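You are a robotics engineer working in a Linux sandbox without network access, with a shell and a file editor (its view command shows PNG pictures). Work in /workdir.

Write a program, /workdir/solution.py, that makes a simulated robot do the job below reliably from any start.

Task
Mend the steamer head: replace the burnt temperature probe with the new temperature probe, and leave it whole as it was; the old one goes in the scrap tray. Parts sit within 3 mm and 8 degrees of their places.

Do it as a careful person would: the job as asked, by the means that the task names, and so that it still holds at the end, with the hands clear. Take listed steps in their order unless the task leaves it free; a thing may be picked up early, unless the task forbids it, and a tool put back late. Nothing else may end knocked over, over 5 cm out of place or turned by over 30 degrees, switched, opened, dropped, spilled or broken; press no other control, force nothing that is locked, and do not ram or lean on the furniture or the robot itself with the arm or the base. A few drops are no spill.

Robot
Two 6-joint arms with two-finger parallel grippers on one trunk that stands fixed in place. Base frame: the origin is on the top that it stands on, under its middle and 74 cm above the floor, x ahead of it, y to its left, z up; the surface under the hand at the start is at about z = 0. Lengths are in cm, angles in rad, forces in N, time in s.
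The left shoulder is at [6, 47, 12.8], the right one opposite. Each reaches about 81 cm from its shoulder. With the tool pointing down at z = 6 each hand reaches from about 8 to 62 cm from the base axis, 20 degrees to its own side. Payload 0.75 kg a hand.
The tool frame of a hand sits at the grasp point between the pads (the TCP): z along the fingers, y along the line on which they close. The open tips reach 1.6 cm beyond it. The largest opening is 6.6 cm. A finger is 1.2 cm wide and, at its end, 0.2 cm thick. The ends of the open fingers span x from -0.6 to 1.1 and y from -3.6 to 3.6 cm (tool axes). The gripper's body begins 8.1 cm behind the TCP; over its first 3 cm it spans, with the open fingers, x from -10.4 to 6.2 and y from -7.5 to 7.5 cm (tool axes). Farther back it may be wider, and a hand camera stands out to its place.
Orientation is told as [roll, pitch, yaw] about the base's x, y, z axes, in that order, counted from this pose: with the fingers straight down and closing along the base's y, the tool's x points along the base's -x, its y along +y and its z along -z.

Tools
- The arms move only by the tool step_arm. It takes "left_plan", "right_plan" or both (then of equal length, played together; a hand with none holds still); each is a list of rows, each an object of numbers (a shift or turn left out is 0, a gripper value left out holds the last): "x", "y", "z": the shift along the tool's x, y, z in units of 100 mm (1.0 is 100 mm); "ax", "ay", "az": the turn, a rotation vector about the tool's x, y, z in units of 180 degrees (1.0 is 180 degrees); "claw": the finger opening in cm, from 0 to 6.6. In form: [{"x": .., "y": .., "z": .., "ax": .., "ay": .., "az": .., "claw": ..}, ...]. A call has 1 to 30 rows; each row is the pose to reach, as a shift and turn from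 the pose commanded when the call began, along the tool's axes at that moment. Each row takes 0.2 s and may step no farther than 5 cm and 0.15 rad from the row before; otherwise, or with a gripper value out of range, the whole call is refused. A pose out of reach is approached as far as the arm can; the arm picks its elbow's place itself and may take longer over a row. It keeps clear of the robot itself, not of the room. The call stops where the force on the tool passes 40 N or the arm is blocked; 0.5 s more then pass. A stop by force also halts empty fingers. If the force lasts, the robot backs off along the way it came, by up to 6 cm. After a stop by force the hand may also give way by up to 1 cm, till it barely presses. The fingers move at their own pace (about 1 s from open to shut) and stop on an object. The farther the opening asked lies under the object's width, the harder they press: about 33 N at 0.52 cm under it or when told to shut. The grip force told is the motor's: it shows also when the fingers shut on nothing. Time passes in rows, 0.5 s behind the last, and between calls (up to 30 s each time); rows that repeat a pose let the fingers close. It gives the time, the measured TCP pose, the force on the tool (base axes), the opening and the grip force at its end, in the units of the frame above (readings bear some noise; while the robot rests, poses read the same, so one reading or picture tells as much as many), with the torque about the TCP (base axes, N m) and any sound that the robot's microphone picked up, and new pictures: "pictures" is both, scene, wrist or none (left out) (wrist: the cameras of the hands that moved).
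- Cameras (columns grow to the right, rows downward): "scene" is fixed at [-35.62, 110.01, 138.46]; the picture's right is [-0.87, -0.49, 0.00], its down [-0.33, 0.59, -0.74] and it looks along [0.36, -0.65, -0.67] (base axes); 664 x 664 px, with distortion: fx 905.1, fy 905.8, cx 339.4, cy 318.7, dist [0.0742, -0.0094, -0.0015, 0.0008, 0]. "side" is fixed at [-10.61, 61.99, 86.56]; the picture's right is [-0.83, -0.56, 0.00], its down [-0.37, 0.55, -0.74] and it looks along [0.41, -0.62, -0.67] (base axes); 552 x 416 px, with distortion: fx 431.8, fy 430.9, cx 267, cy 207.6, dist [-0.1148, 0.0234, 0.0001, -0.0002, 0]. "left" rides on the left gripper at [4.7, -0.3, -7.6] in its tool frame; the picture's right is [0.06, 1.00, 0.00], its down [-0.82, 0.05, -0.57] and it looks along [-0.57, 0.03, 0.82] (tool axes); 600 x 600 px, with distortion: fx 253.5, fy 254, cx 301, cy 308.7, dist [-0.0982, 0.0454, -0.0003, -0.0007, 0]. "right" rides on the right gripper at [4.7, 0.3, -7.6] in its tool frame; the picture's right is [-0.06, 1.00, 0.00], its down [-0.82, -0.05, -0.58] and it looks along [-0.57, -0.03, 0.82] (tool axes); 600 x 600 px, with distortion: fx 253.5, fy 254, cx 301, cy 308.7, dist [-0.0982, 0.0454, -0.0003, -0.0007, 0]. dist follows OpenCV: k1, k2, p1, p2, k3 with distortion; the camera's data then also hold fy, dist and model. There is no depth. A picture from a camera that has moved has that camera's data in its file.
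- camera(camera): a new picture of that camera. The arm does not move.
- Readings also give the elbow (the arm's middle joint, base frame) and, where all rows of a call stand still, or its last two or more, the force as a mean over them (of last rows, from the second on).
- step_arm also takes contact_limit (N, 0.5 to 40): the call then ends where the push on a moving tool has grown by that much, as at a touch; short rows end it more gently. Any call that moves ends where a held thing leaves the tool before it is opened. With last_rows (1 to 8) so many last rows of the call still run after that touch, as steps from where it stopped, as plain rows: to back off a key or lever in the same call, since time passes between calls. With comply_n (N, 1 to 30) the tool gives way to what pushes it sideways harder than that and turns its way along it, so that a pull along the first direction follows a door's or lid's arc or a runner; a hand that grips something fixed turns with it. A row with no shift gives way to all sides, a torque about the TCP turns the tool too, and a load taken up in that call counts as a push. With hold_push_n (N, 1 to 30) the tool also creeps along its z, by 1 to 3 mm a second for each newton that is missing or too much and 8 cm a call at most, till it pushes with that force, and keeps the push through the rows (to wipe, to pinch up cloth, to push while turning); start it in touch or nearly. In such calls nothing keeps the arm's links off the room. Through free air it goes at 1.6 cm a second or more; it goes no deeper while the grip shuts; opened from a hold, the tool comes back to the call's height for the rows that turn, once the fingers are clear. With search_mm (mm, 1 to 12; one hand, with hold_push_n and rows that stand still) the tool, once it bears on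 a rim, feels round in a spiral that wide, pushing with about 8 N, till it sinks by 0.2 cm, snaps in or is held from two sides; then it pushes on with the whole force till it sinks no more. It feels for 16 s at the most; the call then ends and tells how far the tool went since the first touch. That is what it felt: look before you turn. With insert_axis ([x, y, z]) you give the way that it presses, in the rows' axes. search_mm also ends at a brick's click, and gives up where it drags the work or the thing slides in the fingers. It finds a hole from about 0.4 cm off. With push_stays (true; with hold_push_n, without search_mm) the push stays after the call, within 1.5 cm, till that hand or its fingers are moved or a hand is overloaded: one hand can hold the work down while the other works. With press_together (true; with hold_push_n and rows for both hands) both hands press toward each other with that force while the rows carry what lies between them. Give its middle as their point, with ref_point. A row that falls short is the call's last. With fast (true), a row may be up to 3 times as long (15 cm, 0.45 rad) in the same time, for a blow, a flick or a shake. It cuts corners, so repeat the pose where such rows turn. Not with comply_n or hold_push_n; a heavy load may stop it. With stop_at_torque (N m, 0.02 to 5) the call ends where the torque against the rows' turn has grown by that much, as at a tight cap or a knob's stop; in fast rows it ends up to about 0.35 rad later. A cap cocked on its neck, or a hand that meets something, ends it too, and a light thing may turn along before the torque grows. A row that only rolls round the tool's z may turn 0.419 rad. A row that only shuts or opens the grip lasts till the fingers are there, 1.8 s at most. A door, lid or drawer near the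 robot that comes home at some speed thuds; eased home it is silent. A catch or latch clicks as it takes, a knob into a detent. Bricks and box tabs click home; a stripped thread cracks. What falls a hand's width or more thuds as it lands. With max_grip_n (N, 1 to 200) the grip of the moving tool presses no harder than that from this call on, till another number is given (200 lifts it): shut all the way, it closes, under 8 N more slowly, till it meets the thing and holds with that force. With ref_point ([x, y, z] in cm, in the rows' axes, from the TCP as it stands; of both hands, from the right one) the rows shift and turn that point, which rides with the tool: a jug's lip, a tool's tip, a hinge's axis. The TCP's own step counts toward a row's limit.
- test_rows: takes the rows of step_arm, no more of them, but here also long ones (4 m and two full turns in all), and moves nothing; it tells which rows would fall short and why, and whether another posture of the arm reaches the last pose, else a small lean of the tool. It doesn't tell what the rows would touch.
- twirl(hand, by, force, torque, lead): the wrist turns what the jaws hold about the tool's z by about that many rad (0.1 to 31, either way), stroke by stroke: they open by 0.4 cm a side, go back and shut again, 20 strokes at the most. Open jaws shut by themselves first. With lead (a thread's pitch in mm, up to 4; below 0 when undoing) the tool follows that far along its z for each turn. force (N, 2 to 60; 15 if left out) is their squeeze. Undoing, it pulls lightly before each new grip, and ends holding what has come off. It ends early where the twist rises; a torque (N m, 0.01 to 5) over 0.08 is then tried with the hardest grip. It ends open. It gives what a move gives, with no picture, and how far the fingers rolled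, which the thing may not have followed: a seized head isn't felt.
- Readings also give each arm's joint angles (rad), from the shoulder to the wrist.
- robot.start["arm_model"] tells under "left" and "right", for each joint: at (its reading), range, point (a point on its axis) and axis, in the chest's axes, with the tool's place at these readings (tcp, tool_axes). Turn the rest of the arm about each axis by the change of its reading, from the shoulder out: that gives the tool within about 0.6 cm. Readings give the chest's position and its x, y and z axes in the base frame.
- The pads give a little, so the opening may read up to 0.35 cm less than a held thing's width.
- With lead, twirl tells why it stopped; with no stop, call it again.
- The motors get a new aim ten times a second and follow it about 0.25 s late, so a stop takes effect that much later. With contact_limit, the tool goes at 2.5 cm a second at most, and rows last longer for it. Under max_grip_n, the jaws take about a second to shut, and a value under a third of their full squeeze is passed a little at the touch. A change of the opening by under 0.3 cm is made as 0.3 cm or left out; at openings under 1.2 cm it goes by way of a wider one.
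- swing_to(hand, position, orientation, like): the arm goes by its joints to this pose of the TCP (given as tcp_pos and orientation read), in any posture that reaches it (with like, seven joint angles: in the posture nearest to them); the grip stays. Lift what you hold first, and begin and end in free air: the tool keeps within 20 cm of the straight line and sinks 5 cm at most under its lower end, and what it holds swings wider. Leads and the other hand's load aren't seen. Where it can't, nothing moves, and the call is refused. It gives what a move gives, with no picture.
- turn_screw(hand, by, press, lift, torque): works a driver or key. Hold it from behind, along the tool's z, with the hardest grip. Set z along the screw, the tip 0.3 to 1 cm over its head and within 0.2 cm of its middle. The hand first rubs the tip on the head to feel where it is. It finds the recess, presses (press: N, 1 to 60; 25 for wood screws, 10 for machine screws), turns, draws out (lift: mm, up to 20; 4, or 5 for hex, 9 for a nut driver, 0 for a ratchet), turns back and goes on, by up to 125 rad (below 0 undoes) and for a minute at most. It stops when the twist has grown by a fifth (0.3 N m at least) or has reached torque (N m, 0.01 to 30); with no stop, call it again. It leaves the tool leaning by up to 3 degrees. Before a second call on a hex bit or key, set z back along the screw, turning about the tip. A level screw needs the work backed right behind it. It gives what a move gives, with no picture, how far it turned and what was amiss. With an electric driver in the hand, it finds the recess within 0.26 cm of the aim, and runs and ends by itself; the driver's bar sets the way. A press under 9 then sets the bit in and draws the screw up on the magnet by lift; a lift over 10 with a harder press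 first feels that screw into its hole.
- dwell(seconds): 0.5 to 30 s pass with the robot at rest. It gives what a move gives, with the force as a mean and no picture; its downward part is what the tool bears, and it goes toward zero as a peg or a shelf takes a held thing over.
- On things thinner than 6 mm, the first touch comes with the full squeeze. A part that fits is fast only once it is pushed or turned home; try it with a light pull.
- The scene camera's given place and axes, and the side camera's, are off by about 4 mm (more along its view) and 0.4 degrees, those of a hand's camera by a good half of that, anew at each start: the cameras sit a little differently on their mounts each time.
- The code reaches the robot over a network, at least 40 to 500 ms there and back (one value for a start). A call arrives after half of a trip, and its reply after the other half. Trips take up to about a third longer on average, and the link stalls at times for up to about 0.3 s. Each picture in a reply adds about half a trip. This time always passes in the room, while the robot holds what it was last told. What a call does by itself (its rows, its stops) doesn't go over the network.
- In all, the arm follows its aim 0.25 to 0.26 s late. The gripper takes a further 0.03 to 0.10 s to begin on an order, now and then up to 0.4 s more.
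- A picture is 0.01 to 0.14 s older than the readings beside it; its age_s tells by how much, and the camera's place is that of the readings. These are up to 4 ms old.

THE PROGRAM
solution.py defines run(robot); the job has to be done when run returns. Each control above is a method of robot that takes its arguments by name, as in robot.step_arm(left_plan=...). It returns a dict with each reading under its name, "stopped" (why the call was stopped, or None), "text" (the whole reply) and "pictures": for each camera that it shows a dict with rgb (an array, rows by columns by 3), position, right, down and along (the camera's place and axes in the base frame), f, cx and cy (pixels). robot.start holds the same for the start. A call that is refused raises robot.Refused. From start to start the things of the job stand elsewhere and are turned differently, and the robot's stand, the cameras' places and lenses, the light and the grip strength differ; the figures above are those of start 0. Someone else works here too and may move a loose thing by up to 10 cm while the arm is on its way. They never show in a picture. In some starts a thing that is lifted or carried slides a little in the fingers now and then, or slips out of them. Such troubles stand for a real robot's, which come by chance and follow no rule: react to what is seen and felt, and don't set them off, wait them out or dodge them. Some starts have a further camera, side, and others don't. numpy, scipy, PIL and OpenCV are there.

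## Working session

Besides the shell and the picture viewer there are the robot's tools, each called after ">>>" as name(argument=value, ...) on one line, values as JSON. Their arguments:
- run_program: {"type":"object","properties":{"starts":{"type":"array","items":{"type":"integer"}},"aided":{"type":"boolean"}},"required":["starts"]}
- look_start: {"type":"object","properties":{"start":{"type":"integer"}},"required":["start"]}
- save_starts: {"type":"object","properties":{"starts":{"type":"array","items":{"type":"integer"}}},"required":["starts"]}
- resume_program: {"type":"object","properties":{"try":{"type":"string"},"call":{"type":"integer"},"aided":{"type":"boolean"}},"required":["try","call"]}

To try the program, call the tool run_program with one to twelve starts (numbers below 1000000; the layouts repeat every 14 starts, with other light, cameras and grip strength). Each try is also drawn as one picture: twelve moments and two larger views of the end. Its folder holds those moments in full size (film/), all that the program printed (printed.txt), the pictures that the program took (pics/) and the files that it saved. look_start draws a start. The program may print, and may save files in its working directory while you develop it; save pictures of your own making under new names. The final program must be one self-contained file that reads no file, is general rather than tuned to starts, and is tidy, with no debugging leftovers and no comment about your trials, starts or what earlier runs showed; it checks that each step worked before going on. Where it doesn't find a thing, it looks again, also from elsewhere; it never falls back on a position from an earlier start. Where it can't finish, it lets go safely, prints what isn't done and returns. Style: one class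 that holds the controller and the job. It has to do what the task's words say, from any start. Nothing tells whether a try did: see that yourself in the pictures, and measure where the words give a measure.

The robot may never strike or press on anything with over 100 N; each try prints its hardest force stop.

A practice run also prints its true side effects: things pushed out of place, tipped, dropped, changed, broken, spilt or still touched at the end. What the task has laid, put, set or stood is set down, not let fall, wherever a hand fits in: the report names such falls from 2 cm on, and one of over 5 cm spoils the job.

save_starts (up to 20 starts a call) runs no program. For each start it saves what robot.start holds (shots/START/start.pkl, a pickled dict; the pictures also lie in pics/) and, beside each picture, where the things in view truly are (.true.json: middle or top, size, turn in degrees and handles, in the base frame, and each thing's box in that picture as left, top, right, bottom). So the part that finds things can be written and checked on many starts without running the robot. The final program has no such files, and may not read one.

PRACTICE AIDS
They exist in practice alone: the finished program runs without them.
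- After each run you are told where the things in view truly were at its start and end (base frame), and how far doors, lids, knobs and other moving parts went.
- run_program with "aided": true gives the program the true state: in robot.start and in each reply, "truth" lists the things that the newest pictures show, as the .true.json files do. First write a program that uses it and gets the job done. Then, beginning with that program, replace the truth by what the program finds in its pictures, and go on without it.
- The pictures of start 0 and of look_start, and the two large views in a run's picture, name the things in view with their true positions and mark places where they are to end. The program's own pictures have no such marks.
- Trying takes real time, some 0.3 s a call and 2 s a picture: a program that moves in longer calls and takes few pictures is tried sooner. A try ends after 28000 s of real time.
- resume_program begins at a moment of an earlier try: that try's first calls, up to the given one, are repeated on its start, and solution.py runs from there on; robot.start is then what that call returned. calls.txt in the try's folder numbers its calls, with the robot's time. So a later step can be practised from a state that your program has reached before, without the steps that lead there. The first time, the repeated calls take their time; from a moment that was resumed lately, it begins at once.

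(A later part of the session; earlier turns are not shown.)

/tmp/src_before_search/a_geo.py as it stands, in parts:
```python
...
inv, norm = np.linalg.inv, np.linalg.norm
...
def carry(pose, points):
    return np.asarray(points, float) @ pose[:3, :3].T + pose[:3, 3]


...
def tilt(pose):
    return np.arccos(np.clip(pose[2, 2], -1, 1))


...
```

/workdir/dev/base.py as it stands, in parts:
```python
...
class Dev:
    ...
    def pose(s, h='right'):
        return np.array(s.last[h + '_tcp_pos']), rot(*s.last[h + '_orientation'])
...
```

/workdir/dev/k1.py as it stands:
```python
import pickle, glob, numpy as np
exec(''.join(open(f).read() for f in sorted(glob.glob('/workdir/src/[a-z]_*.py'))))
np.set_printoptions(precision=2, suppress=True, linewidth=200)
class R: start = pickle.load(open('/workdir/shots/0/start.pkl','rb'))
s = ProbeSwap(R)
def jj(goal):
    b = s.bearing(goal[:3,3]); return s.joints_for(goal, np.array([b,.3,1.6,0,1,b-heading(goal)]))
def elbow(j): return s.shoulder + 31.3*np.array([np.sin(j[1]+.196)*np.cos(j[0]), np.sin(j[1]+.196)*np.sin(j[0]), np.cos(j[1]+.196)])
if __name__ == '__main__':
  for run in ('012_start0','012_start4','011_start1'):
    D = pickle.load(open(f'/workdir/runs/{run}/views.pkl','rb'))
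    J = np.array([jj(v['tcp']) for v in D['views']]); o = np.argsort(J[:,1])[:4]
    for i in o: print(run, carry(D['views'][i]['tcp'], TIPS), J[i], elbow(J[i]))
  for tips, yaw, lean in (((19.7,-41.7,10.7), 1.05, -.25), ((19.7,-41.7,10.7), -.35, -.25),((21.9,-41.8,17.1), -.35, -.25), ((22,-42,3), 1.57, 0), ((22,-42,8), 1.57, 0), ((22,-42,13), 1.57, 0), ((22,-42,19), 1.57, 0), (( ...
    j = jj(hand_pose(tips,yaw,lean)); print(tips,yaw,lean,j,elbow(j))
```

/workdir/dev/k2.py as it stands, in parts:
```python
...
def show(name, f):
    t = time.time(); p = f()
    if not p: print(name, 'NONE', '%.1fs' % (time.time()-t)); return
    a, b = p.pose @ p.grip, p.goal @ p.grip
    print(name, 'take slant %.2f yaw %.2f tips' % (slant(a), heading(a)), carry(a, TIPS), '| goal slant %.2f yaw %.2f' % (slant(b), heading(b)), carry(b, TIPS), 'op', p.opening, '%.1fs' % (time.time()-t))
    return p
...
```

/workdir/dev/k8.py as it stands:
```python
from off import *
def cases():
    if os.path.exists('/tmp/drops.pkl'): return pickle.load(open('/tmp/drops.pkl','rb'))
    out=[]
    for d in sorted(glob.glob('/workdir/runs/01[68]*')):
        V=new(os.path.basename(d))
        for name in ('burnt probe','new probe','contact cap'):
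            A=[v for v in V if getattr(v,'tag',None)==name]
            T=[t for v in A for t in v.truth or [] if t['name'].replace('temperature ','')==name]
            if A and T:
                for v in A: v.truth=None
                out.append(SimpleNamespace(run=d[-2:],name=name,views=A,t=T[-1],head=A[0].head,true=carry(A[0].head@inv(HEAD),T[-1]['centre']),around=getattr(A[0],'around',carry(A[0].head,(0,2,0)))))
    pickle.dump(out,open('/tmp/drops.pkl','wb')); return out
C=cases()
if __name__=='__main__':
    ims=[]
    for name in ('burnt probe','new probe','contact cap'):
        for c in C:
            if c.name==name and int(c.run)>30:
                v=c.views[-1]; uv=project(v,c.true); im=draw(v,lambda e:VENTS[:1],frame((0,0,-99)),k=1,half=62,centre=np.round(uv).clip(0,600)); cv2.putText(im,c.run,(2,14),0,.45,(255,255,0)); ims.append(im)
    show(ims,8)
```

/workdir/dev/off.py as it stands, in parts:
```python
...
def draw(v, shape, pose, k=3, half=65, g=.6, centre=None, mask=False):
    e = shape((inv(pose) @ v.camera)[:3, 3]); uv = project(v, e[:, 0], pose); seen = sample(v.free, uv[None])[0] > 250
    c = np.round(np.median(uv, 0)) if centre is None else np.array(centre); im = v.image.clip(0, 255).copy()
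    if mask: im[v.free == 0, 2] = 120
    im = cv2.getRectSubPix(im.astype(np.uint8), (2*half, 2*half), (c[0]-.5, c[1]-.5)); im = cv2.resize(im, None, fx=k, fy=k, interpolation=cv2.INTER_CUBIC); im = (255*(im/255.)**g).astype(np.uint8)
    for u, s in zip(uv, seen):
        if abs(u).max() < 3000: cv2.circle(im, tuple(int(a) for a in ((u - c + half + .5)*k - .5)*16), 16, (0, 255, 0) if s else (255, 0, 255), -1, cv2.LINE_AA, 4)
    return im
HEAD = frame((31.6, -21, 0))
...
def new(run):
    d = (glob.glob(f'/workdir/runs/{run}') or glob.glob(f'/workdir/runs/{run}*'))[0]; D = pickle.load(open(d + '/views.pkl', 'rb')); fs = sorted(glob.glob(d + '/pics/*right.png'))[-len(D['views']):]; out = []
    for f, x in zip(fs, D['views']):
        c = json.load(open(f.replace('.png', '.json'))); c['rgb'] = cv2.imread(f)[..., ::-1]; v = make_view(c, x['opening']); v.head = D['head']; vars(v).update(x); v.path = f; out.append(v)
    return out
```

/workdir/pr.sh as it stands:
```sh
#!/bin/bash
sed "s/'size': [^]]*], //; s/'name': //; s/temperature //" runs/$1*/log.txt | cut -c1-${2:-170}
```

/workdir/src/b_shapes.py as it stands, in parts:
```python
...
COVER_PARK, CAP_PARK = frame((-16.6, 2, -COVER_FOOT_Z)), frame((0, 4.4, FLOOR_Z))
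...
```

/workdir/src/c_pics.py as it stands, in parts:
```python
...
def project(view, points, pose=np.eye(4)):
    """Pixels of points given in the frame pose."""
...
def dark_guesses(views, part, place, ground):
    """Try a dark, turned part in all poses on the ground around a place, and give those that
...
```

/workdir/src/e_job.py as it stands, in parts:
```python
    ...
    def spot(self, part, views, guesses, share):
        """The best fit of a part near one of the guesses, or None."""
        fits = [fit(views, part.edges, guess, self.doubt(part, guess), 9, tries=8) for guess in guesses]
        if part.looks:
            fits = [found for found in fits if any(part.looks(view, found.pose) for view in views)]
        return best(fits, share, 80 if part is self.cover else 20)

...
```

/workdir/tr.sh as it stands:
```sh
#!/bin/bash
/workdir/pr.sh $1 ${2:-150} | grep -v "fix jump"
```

```bash
cd /workdir/dev && cat > r12.py <<'EOF'
from k8 import *
import k1
s=k1.s; ims=[]
D=[]
for run,n,p,a in (('020_start38',214,(33.5,-19,2.8),(33.3,-17)),('020_start42',95,(31.9,-16.3,3.5),(31.6,-17)),('020_start42',337,(31.7,-17.6,2.8),(31.6,-18))):
    V=new(run); print([v.n for v in V if abs(v.n-n)<8]); V=[v for v in V if v.n<=n+2][-2:]; q=carry(V[0].head@inv(HEAD),p); D.append(SimpleNamespace(run=run[-2:]+'b',name='contact cap',views=V,head=V[0].head,true=q,around=carry(V[0].head@inv(HEAD),(*a,0)),t=dict(tilt=90)))
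pickle.dump(D,open('/tmp/drops2.pkl','wb'))
for c in D:
    s.head=c.head; s.cover.pose=c.head@COVER_PARK; part=s.cap; V=c.views
    G=list(k1.dark_guesses(V,part,c.around,s.ground)); print([(round(float(norm(carry(g,part.middle)-c.true)),1),int(np.degrees(tilt(g)))) for g in G])
    f=s.spot(part,V,G,.1); print(f.share,carry(f.pose,part.middle)-c.true,f.pose[:3,:3].T)
    for v in V: ims+=[draw(v,part.edges,f.pose,k=1.6,half=90,centre=np.round(project(v,c.true)))]
show(ims,4)
EOF
python3 r12.py; cd ..; ./tr.sh 020_start40 150 | awk '$1>=204 && $1<=254' | cut -c1-150
```

```text
[208, 210, 212, 214, 218, 220]
[89, 91, 93, 95, 99, 101]
[331, 333, 337, 339, 343]
[(5.1, 34), (4.6, 68), (5.8, 51), (5.2, 51), (4.1, 34), (5.0, 98), (0.5, 90), (5.5, 51), (1.6, 17), (3.8, 68), (1.7, 17), (0.9, 34), (5.6, 98), (1.1, 51)]
0.5616804588377535 [ 0.07 -0.01 -0.31] [[ 0.9   0.36  0.26]
 [-0.19 -0.2   0.96]
 [ 0.4  -0.91 -0.11]]
[(0.9, 34), (0.9, 34), (3.3, 17), (1.8, 34), (4.4, 17), (8.4, 34), (4.8, 34), (4.0, 0), (3.7, 68), (7.9, 17), (8.5, 17), (7.5, 51), (7.7, 51), (6.6, 17)]
0.2893445662715654 [ 0.93  0.69 -0.37] [[ 0.93 -0.36  0.07]
 [ 0.27  0.8   0.53]
 [-0.25 -0.47  0.85]]
[(3.7, 34), (4.0, 51), (3.9, 34), (4.3, 68), (3.6, 34), (3.8, 34), (3.7, 51), (5.0, 68), (4.7, 90), (1.3, 0), (3.9, 98), (4.6, 51), (4.9, 68), (4.5, 34)]
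0.46714969047668764 [-0.28 -0.59  0.89] [[ 1.   -0.06 -0.05]
 [ 0.06  1.    0.05]
 [ 0.05 -0.05  1.  ]]
204 confirm new probe ok [0.68, 0.75] [ 15.5  -13.18   2.93] tilt 91 yaw -158 | true@204 [15.7, -13.2, 3.4] 90 -89.0
215 taken new probe 1.05 slant 0.93 yaw 0.01 [ 15.53 -13.25   3.1 ] tilt 91 yaw 1 | true@215 [15.7, -13.1, 3.4] 90 -89.0
222 hold 1.29 change [-1.29  0.01 -0.01] [ -0.1 -21.1   0.2] [ 31.77 -20.95   5.92] tilt 21 yaw -217 | true@222 [31.7, -20.9, 7.2] 2 -70.0
227 hold 0.93 change [ 0.33 -0.    0.87] [ 0.  11.4 -0.3] [ 31.26 -20.72   6.52] tilt 11 yaw -216 | true@227 [31.9, -21.2, 7.9] 22 -71.0
231 hold 1.57 change [ 1.27 -0.08  0.92] [ 0.6 22.5  0.1] [ 31.23 -20.72   6.78] tilt 22 yaw -216 | true@231 [32.2, -21.4, 8.2] 11 -70.0
235 hold 0.39 change [ 0.18 -0.1   0.33] [ 0.5 -0.  -0.3] [ 31.34 -20.82   6.62] tilt 0 yaw -216 | true@235 [32.1, -21.2, 8.6] 12 -71.0
241 lowered to -0.21
247 lowered to -0.81
254 confirm new probe NO [0.23, 0.29] [ 31.6 -21.    3.8] tilt 0 yaw -216 | true@254 [32.5, -20.5, 4.0] 89 45.0
```

View /tmp/m.png

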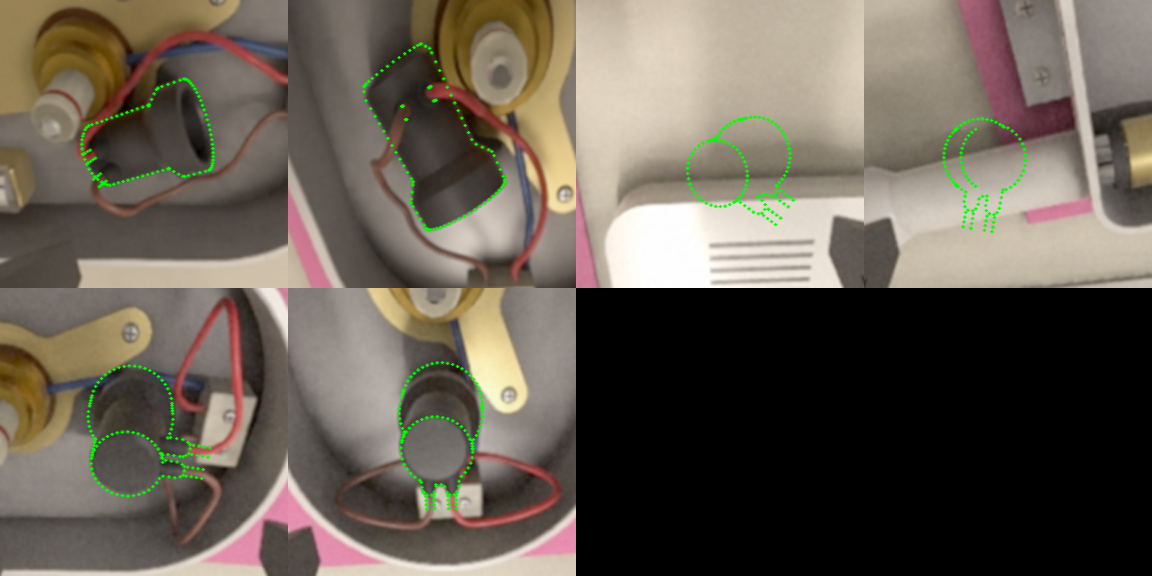

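```bash
cd /workdir && ls && wc -l src/* && cat mk.sh && cat src/a_geo.py src/b_shapes.py
```

```text
__pycache__
dev
dl.sh
mk.sh
mont.py
pics
pr.sh
runs
shots
show_truth.py
solution.py
src
start0
sum.sh
tr.sh
   88 src/a_geo.py
  258 src/b_shapes.py
  266 src/c_pics.py
  224 src/d_arm.py
  143 src/e_job.py
  314 src/f_steps.py
 1293 total
#!/bin/bash
cd /workdir; if [ -z "$1" ]; then cat src/[a-z]_*.py > solution.py; else cat src/[a-z]_*.py dev/tail.py dev/$1.py > solution.py; fi; python3 -m py_compile solution.py
"""Mend the steamer head: cover off, contact cap off, burnt probe into the scrap tray,
new probe in, cap on, cover on. The right hand does it all, guided by its camera.

Lengths are in cm and angles in rad. Poses are 4x4 matrices. Things are found by laying
the edges of their known shapes over the pictures.
"""
from contextlib import suppress
from dataclasses import dataclass
from itertools import chain, product
from types import SimpleNamespace

import cv2
import numpy as np
from scipy.optimize import least_squares

X, Y, Z = np.eye(3)
inv, norm = np.linalg.inv, np.linalg.norm
TIPS = np.array([.3, 0, 1.4])  # between the finger tips, in the tool frame
NEAR_ERROR = .015               # the share by which a thing in the fingers looks too far off


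# ---------------------------------------------------------------- poses

def frame(position=(0, 0, 0), turn=(0, 0, 0)):
    pose = np.eye(4)
    pose[:3, :3] = cv2.Rodrigues(np.array(turn, float))[0]
    pose[:3, 3] = position
    return pose


def axes_frame(position, x, z):
    """The pose with its z axis along z and its x axis as near to x as can be."""
    z = unit(z)
    y = unit(np.cross(z, x))
    pose = frame(position)
    pose[:3, :3] = np.column_stack([np.cross(y, z), y, z])
    return pose


def unit(vectors):
    return vectors / np.maximum(norm(vectors, axis=-1, keepdims=True), 1e-9)


def carry(pose, points):
    return np.asarray(points, float) @ pose[:3, :3].T + pose[:3, 3]


def gap(goal, pose):
    """The shift and the turn, in base axes, that take pose to goal."""
    turn = goal[:3, :3] @ pose[:3, :3].T
    sine = (turn - turn.T)[[2, 0, 1], [1, 2, 0]] / 2
    angle = np.arctan2(norm(sine), (np.trace(turn) - 1) / 2)
    return np.r_[goal[:3, 3] - pose[:3, 3], unit(sine) * angle]


def nudged(pose, change):
    moved = frame(turn=change[3:]) @ pose
    moved[:3, 3] = pose[:3, 3] + change[:3]
    return moved


def raised(pose, by):
    return frame(by * Z) @ pose


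def hand_pose(tips, yaw=np.pi / 2, lean=0.):
    """The TCP pose that has the finger tips there, pointing down. A positive lean brings
    the camera over the tips, a negative one lowers it beside them."""
    return frame(tips, yaw * Z) @ frame(turn=(np.pi + lean) * Y) @ frame(-TIPS)


def heading(pose):
    return np.arctan2(-pose[0, 1], pose[1, 1])


def tilt(pose):
    return np.arccos(np.clip(pose[2, 2], -1, 1))


def slant(tcp):
    return np.pi - tilt(tcp)


def effort(tcp):
    """How far the hand is from pointing straight down, with its camera looking along y."""
    return slant(tcp) ** 2 + .3 * np.arccos(np.sin(heading(tcp)))


# ---------------------------------------------------------------- shapes
# An edge mark is four vectors: its point, its tangent, the outward direction, and the
# colour weights whose sum falls on the way out (all zero: any change of colour).

LIGHT, RED, BRASS, WHITE, ANY = np.array(
    [(.33, .33, .33), (1, -1, 0), (.3, .7, -1), (0, .4, .6), (0, 0, 0)])


def marks(points, tangents, outward, colour):
    return np.stack(np.broadcast_arrays(points, tangents, outward, colour), 1).astype(float)


def placed(edge, pose):
    return marks(carry(pose, edge[:, 0]), edge[:, 1] @ pose[:3, :3].T, edge[:, 2] @ pose[:3, :3].T,
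                 edge[:, 3])


def outline(circles, z, colour, spacing=.3):
    """Marks round the convex hull of circles (x, y, r), listed counter-clockwise."""
    circles = np.array(circles, float)
    steps = np.roll(circles, -1, 0) - circles
    lengths = np.maximum(np.hypot(*steps.T[:2]), 1e-9)
    normals = np.arctan2(steps[:, 1], steps[:, 0]) - np.arccos(-steps[:, 2] / lengths)
    found = []
    for i, circle in enumerate(circles):
        span = (normals[i] - normals[i - 1]) % (2 * np.pi) or 2 * np.pi
        found += [(*circle, normals[i - 1] + span * t) for t in spread(span * circle[2] / spacing)]
        found += [(*circle + t * steps[i], normals[i]) for t in spread(lengths[i] / spacing)]
    x, y, r, angle = np.transpose(found)
    outward = np.c_[np.cos(angle), np.sin(angle), 0 * angle]
    points = np.c_[x, y, z + 0 * x] + r[:, None] * outward
    return marks(points, np.cross(Z, outward), outward, colour)


def spread(count):
    count = round(count)
    return (np.arange(count) + .5) / max(count, 1)


def box(x0, x1, y0, y1, r=0.):
    return [(x1 - r, y0 + r, r), (x1 - r, y1 - r, r), (x0 + r, y1 - r, r), (x0 + r, y0 + r, r)]


def dee(half_width, back, corner, nose, nose_radius):
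    side, y = half_width - corner, back + corner
    return [(side, y, corner), (0, nose - nose_radius, nose_radius), (-side, y, corner)]


def beyond(border, points):
    """How far the points lie outside a level, convex outline."""
    return (points @ border[:, 2].T - (border[:, 0] * border[:, 2]).sum(1)).max(1)


def sight(edge, eye, z):
    """Where the lines of sight to the marks pass the height z."""
    points = edge[:, 0]
    return points + (eye - points) * ((z - points[:, 2]) / (eye[2] - points[:, 2]))[:, None]


def far_side(edge, eye):
    return edge[((eye - edge[:, 0]) * edge[:, 2]).sum(1) < 0]


def near_side(edge, eye):
    return edge[((eye - edge[:, 0]) * edge[:, 2]).sum(1) > 0]


# The head's frame is on the table under the probe's bore, with y towards the nose.
# The cover's frame is the head's when the cover is home.
FLOOR_Z, PROBE_SEAT_Z, CAP_SEAT_Z, BORE_Z = 1.3, 1.45, 2.6, 3.37
COVER_FOOT_Z, RIM_Z, TOP_Z, HANDLE_Z = 4.5, 4.91, 7.32, 8.66
MAT = outline(box(-8.4, 8.4, -12.39, 13.36), .3, RED, .6)
COVER_PARK, CAP_PARK = frame((-16.6, 2, -COVER_FOOT_Z)), frame((0, 4.4, FLOOR_Z))
RIM_IN = outline(dee(5.98, -8.8, 1.6, 9.4, 5.22), RIM_Z, -LIGHT, .6)
RIM_OUT = outline(dee(6.31, -9.13, 1.92, 9.72, 5.54), RIM_Z, WHITE, .6)
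PLATE_PARTS = [outline([(0, 0, 2.275)], 1.47, BRASS)] + [
    outline([(0, 0, 1.22), (x, y, .69)], 1.47, BRASS)
    for x, y in ((-2.96, -4.35), (1.19, -3.96), (-2.37, 4.16))]
PLATE = np.concatenate([
    part[np.all([beyond(other, part[:, 0]) > .15 for other in PLATE_PARTS if other is not part], 0)]
    for part in PLATE_PARTS])
TERMINAL = outline(box(-1.28, 1.28, 7, 8.52), 2.94, LIGHT)
COVER_TOP = outline(dee(6.67, -9.49, 2.3, 10.09, 5.92), TOP_Z, ANY, .6)
HANDLE, HANDLE_FOOT = (outline(box(-.78, .78, -2.7, 2.78, .2), z, RED, .15)
                       for z in (HANDLE_Z, TOP_Z))
VENTS = np.concatenate([outline(box(-2.18, 2.18, y - .108, y + .108), TOP_Z, -LIGHT, .4)
                        for y in -7.614 + .593 * np.arange(6)])

TRAY_Z, TRAY_FLOOR_Z = 2.2, .4
TRAY_RIM, TRAY_FOOT = (outline(box(-5.5, 5.5, -4.25, 4.25, 1.), z, RED - LIGHT, .5) for z in (TRAY_Z, 0))
TRAY_OPENING = np.array(list(product(np.arange(-4.9, 5, .1), np.arange(-3.7, 3.8, .1), [TRAY_Z])))
TRAY_INSIDE = outline([(0, 0, 1.5)], TRAY_FLOOR_Z, ANY)[:, 0]

# Turned parts: (radius, height) from the foot up.
CAP = np.array([(0, 0), (1.48, 0), (1.48, .87), (1.08, 1.35), (1.08, 3.82), (.94, 3.99), (0, 3.99)])
STUB = np.array([(0, 0), (.25, 0), (.25, 1.72), (.14, 1.88), (0, 1.88)])
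WIRE = np.array([(0, 1.9), (.14, 1.9), (.14, 2.6), (0, 2.6)])
STUBS = [frame((x, 0, 2.99), -np.pi / 2 * X) for x in (-.39, .39)]
PROBE = np.array([(0, 0), (.22, 0), (.37, .18), (.37, 1.6), (.49, 1.65), (.58, 1.87), (.58, 4.13),
                  (.49, 4.24), (.2, 4.25), (.2, 4.61), (.1, 4.69), (0, 4.69)])
CAP_TOP = outline([(0, 0, 1.08)], 3.82, ANY, .15)
RING, SCORCH = (3.505, 3.795), (2.3, 2.95)  # the red band on the new probe, the grey one on the old
RING_Z = np.mean(RING)

# How the hand may lean from the axis of a part, and spin about it, to grip it.
COVER_LEANS, COVER_SPINS = [0, .25, -.25, .5], [0, np.pi]
CAP_LEANS, CAP_SPINS = [0, .25, -.25, .5, -.5, .7, -.7], [0, .3, -.3, .6, -.6]
FISHING_LEANS = np.outer([np.pi / 2, 1.25, 1.9, .95], [1, -1]).ravel()
PROBE_SPINS = np.arange(24) * np.pi / 12
FALLEN_AXES = [frame(turn=2 * np.pi * part * Z)[:3, :3] @ (np.sin(angle), 0, np.cos(angle))
               for angle in (0, .3, .6, .9, 1.2, np.pi / 2, 1.72) for part in spread(1 + 23 * np.sin(angle))]

# The finger on the +y side, measured from half the opening: lines of its outline.
FINGER = np.array([
    [(.5, -.01, 1.406), (.072, -.004, 1.42), (0, -1, 0)],
    [(.891, .209, 1.47), (1.319, 1.099, -.628), (0, 0, 1)],
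    [(-.204, .035, 1.064), (-1.334, .351, -2), (0, -1, 0)]])


def hand_points(opening):
    """Corners of the fingers and of the gripper's body, in the tool frame."""
    tip = np.array([(-.1, 0, 1.4), (.7, 0, 1.4), (-.1, .25, 1.4), (.7, .25, 1.4)])
    root = np.array([(-1.7, .4, -3), (1.8, .4, -3), (-1.7, 2, -3), (1.8, 2, -3)])
    finger = np.concatenate(np.linspace(tip, root, 9)) + opening / 2 * Y
    body = [(x, y, -7.4) for x in np.linspace(-10.4, 6.2, 9) for y in np.linspace(-7.5, 7.5, 9)]
    return np.concatenate([finger, finger * [1, -1, 1], body])


def lying(way):
    """The poses of a probe that lies over the origin with its top that way, either side up."""
    return [axes_frame(.58 * Z - 2.6 * way, side * np.cross(way, Z), way) for side in (1, -1)]


def within(profile, points):
    radius = np.interp(points[..., 2], profile[1:-1, 1], profile[1:-1, 0], 0, 0)
    return norm(points[..., :2], axis=-1) < radius - .03


def cover_height(points):
    """The height of the parked cover under points in its frame."""
    return np.select([beyond(HANDLE, points) < .4, beyond(COVER_TOP, points) < .3],
                     [HANDLE_Z - COVER_FOOT_Z, TOP_Z - COVER_FOOT_Z], 0)


def tray_height(points):
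    outside = beyond(TRAY_RIM, points)
    return np.select([outside > 0, outside > -.4], [0, TRAY_Z], TRAY_FLOOR_Z)


def head_height(points):
    """The height of the open head, or of the table, under points in the head's frame."""
    x, y = points[:, :2].T
    radius = np.hypot(x, y)
    return np.select([beyond(RIM_OUT, points) > .3, beyond(RIM_IN, points) > -.1, radius < 1,
                      radius < 1.5, (x > 2.7) & (y < -2.8), (abs(x) < 1.4) & (y > 6.9)],
                     [.3 * (beyond(MAT, points) < 0), RIM_Z, BORE_Z, CAP_SEAT_Z, 4, 3], FLOOR_Z)


def mat_edges(eye, z):
    clear = beyond(COVER_TOP, sight(MAT, eye, z)) > .3
    x, y = MAT[:, 0, :2].T
    bare = ~((y < -12) & (x > -2.5)) & ~((y > 13) & (abs(x) < 2.5))
    return MAT[clear & bare & (beyond(COVER_TOP, sight(MAT, eye, 3)) > .3)]


def cover_edges(eye):
    vents = VENTS[beyond(HANDLE, sight(VENTS, eye, HANDLE_Z)) > .2]
    return np.concatenate([far_side(COVER_TOP, eye), far_side(HANDLE, eye),
                           near_side(HANDLE_FOOT, eye), vents])


def closed_head_edges(eye):
    return np.concatenate([mat_edges(eye, TOP_Z), cover_edges(eye)])


def open_head_edges(eye):
    inner = np.concatenate([PLATE, far_side(TERMINAL, eye)])
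    seen = beyond(RIM_IN, sight(inner, eye, RIM_Z)) < -.2
    for z, radius in ((2.6, 1.7), (3.4, 1.7), (5, 1.3), (6.6, 1.3)):
        seen &= norm(sight(inner, eye, z)[:, :2], axis=1) > radius
    return np.concatenate([mat_edges(eye, RIM_Z), RIM_IN, far_side(RIM_OUT, eye), inner[seen]])


def tray_edges(eye):
    return np.concatenate([far_side(TRAY_RIM, eye), near_side(TRAY_FOOT, eye)])


def finger_edges(opening):
    return np.concatenate([
        marks((a + np.outer(spread(count), b - a) + opening / 2 * Y) * side, (b - a) * side,
              out * side, -LIGHT)
        for (a, b, out), count in zip(FINGER, (6, 12, 14)) for side in (X + Y + Z, X - Y + Z)])


def silhouette(profile, eye, colour):
    """Marks on the outer contour of a turned part, as seen from eye."""
    radius, z = profile.T
    distance, bearing = np.hypot(*eye[:2]), np.arctan2(eye[1], eye[0])
    steps = np.diff(profile, axis=0)
    faces = unit(steps[:, ::-1] * [1, -1])
    found = []
    for start, step, (sideways, upward) in zip(profile, steps, faces):
        cosine = (start[0] * sideways - (eye[2] - start[1]) * upward) / (distance * sideways + 1e-9)
        for angle in bearing + np.arccos(cosine) * np.array([1, -1]) if abs(cosine) < 1 else ():
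            out = np.array([np.cos(angle), np.sin(angle), 0])
            found += [((start[0] + t * step[0]) * out + (start[1] + t * step[1]) * Z,
                       step[0] * out + step[1] * Z, sideways * out + upward * Z, colour)
                      for t in spread(norm(step) / .2)]
    found = [np.reshape(found, (-1, 4, 3))]
    for i in range(1, len(profile) - 1):
        ring = outline([(0, 0, radius[i])], z[i], colour, .18)
        below, above = (face[0] * ring[:, 2] + face[1] * Z for face in faces[i - 1:i + 1])
        facing = [((eye - ring[:, 0]) * side).sum(1) for side in (below, above)]
        ring[:, 2] = below + above
        found.append(ring[facing[0] * facing[1] < 0])
    found = np.concatenate(found)
    return found[clear_of(profile, found[:, 0], eye)]


def clear_of(profile, points, eye, behind=5):
    """Which lines of sight to the points, and that far behind them, miss the turned part."""
    line = points[:, None] + unit(eye - points)[:, None] * np.arange(-behind, 5, .2)[:, None]
    return ~within(profile, line).any(1)


def cap_edges(eye):
    stubs, wires = [], []
    for pose in STUBS:
        local = carry(inv(pose), eye)
        stubs.append(placed(silhouette(STUB, local, -LIGHT), pose))
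        wire = silhouette(WIRE, local, RED)
        wires.append(placed(wire[wire[:, 1, 2] != 0], pose))
    found = np.concatenate([silhouette(CAP, eye, -LIGHT)] + stubs)
    for profile, pose in [(CAP, np.eye(4))] + [(STUB, pose) for pose in STUBS]:
        found = found[clear_of(profile, carry(inv(pose), found[:, 0]), carry(inv(pose), eye))]
    wires = np.concatenate(wires)
    top = near_side(CAP_TOP, eye) if eye[2] > 4.5 else CAP_TOP[:0]
    return np.concatenate([found, top, wires[clear_of(CAP, wires[:, 0], eye, behind=0)]])


def band_edges(eye, heights, colour):
    found = []
    for way, z in zip((-Z, Z), heights):
        ring = outline([(0, 0, .6)], z, colour, .12)
        ring = ring[(unit(eye - ring[:, 0]) * ring[:, 2]).sum(1) > .15]
        ring[:, 2] = way
        found.append(ring)
    return np.concatenate(found)


def burnt_probe_edges(eye):
    return np.concatenate([silhouette(PROBE, eye, -LIGHT), band_edges(eye, SCORCH, -RED - LIGHT)])


def new_probe_edges(eye):
    return np.concatenate([silhouette(PROBE, eye, ANY), band_edges(eye, RING, RED)])
```

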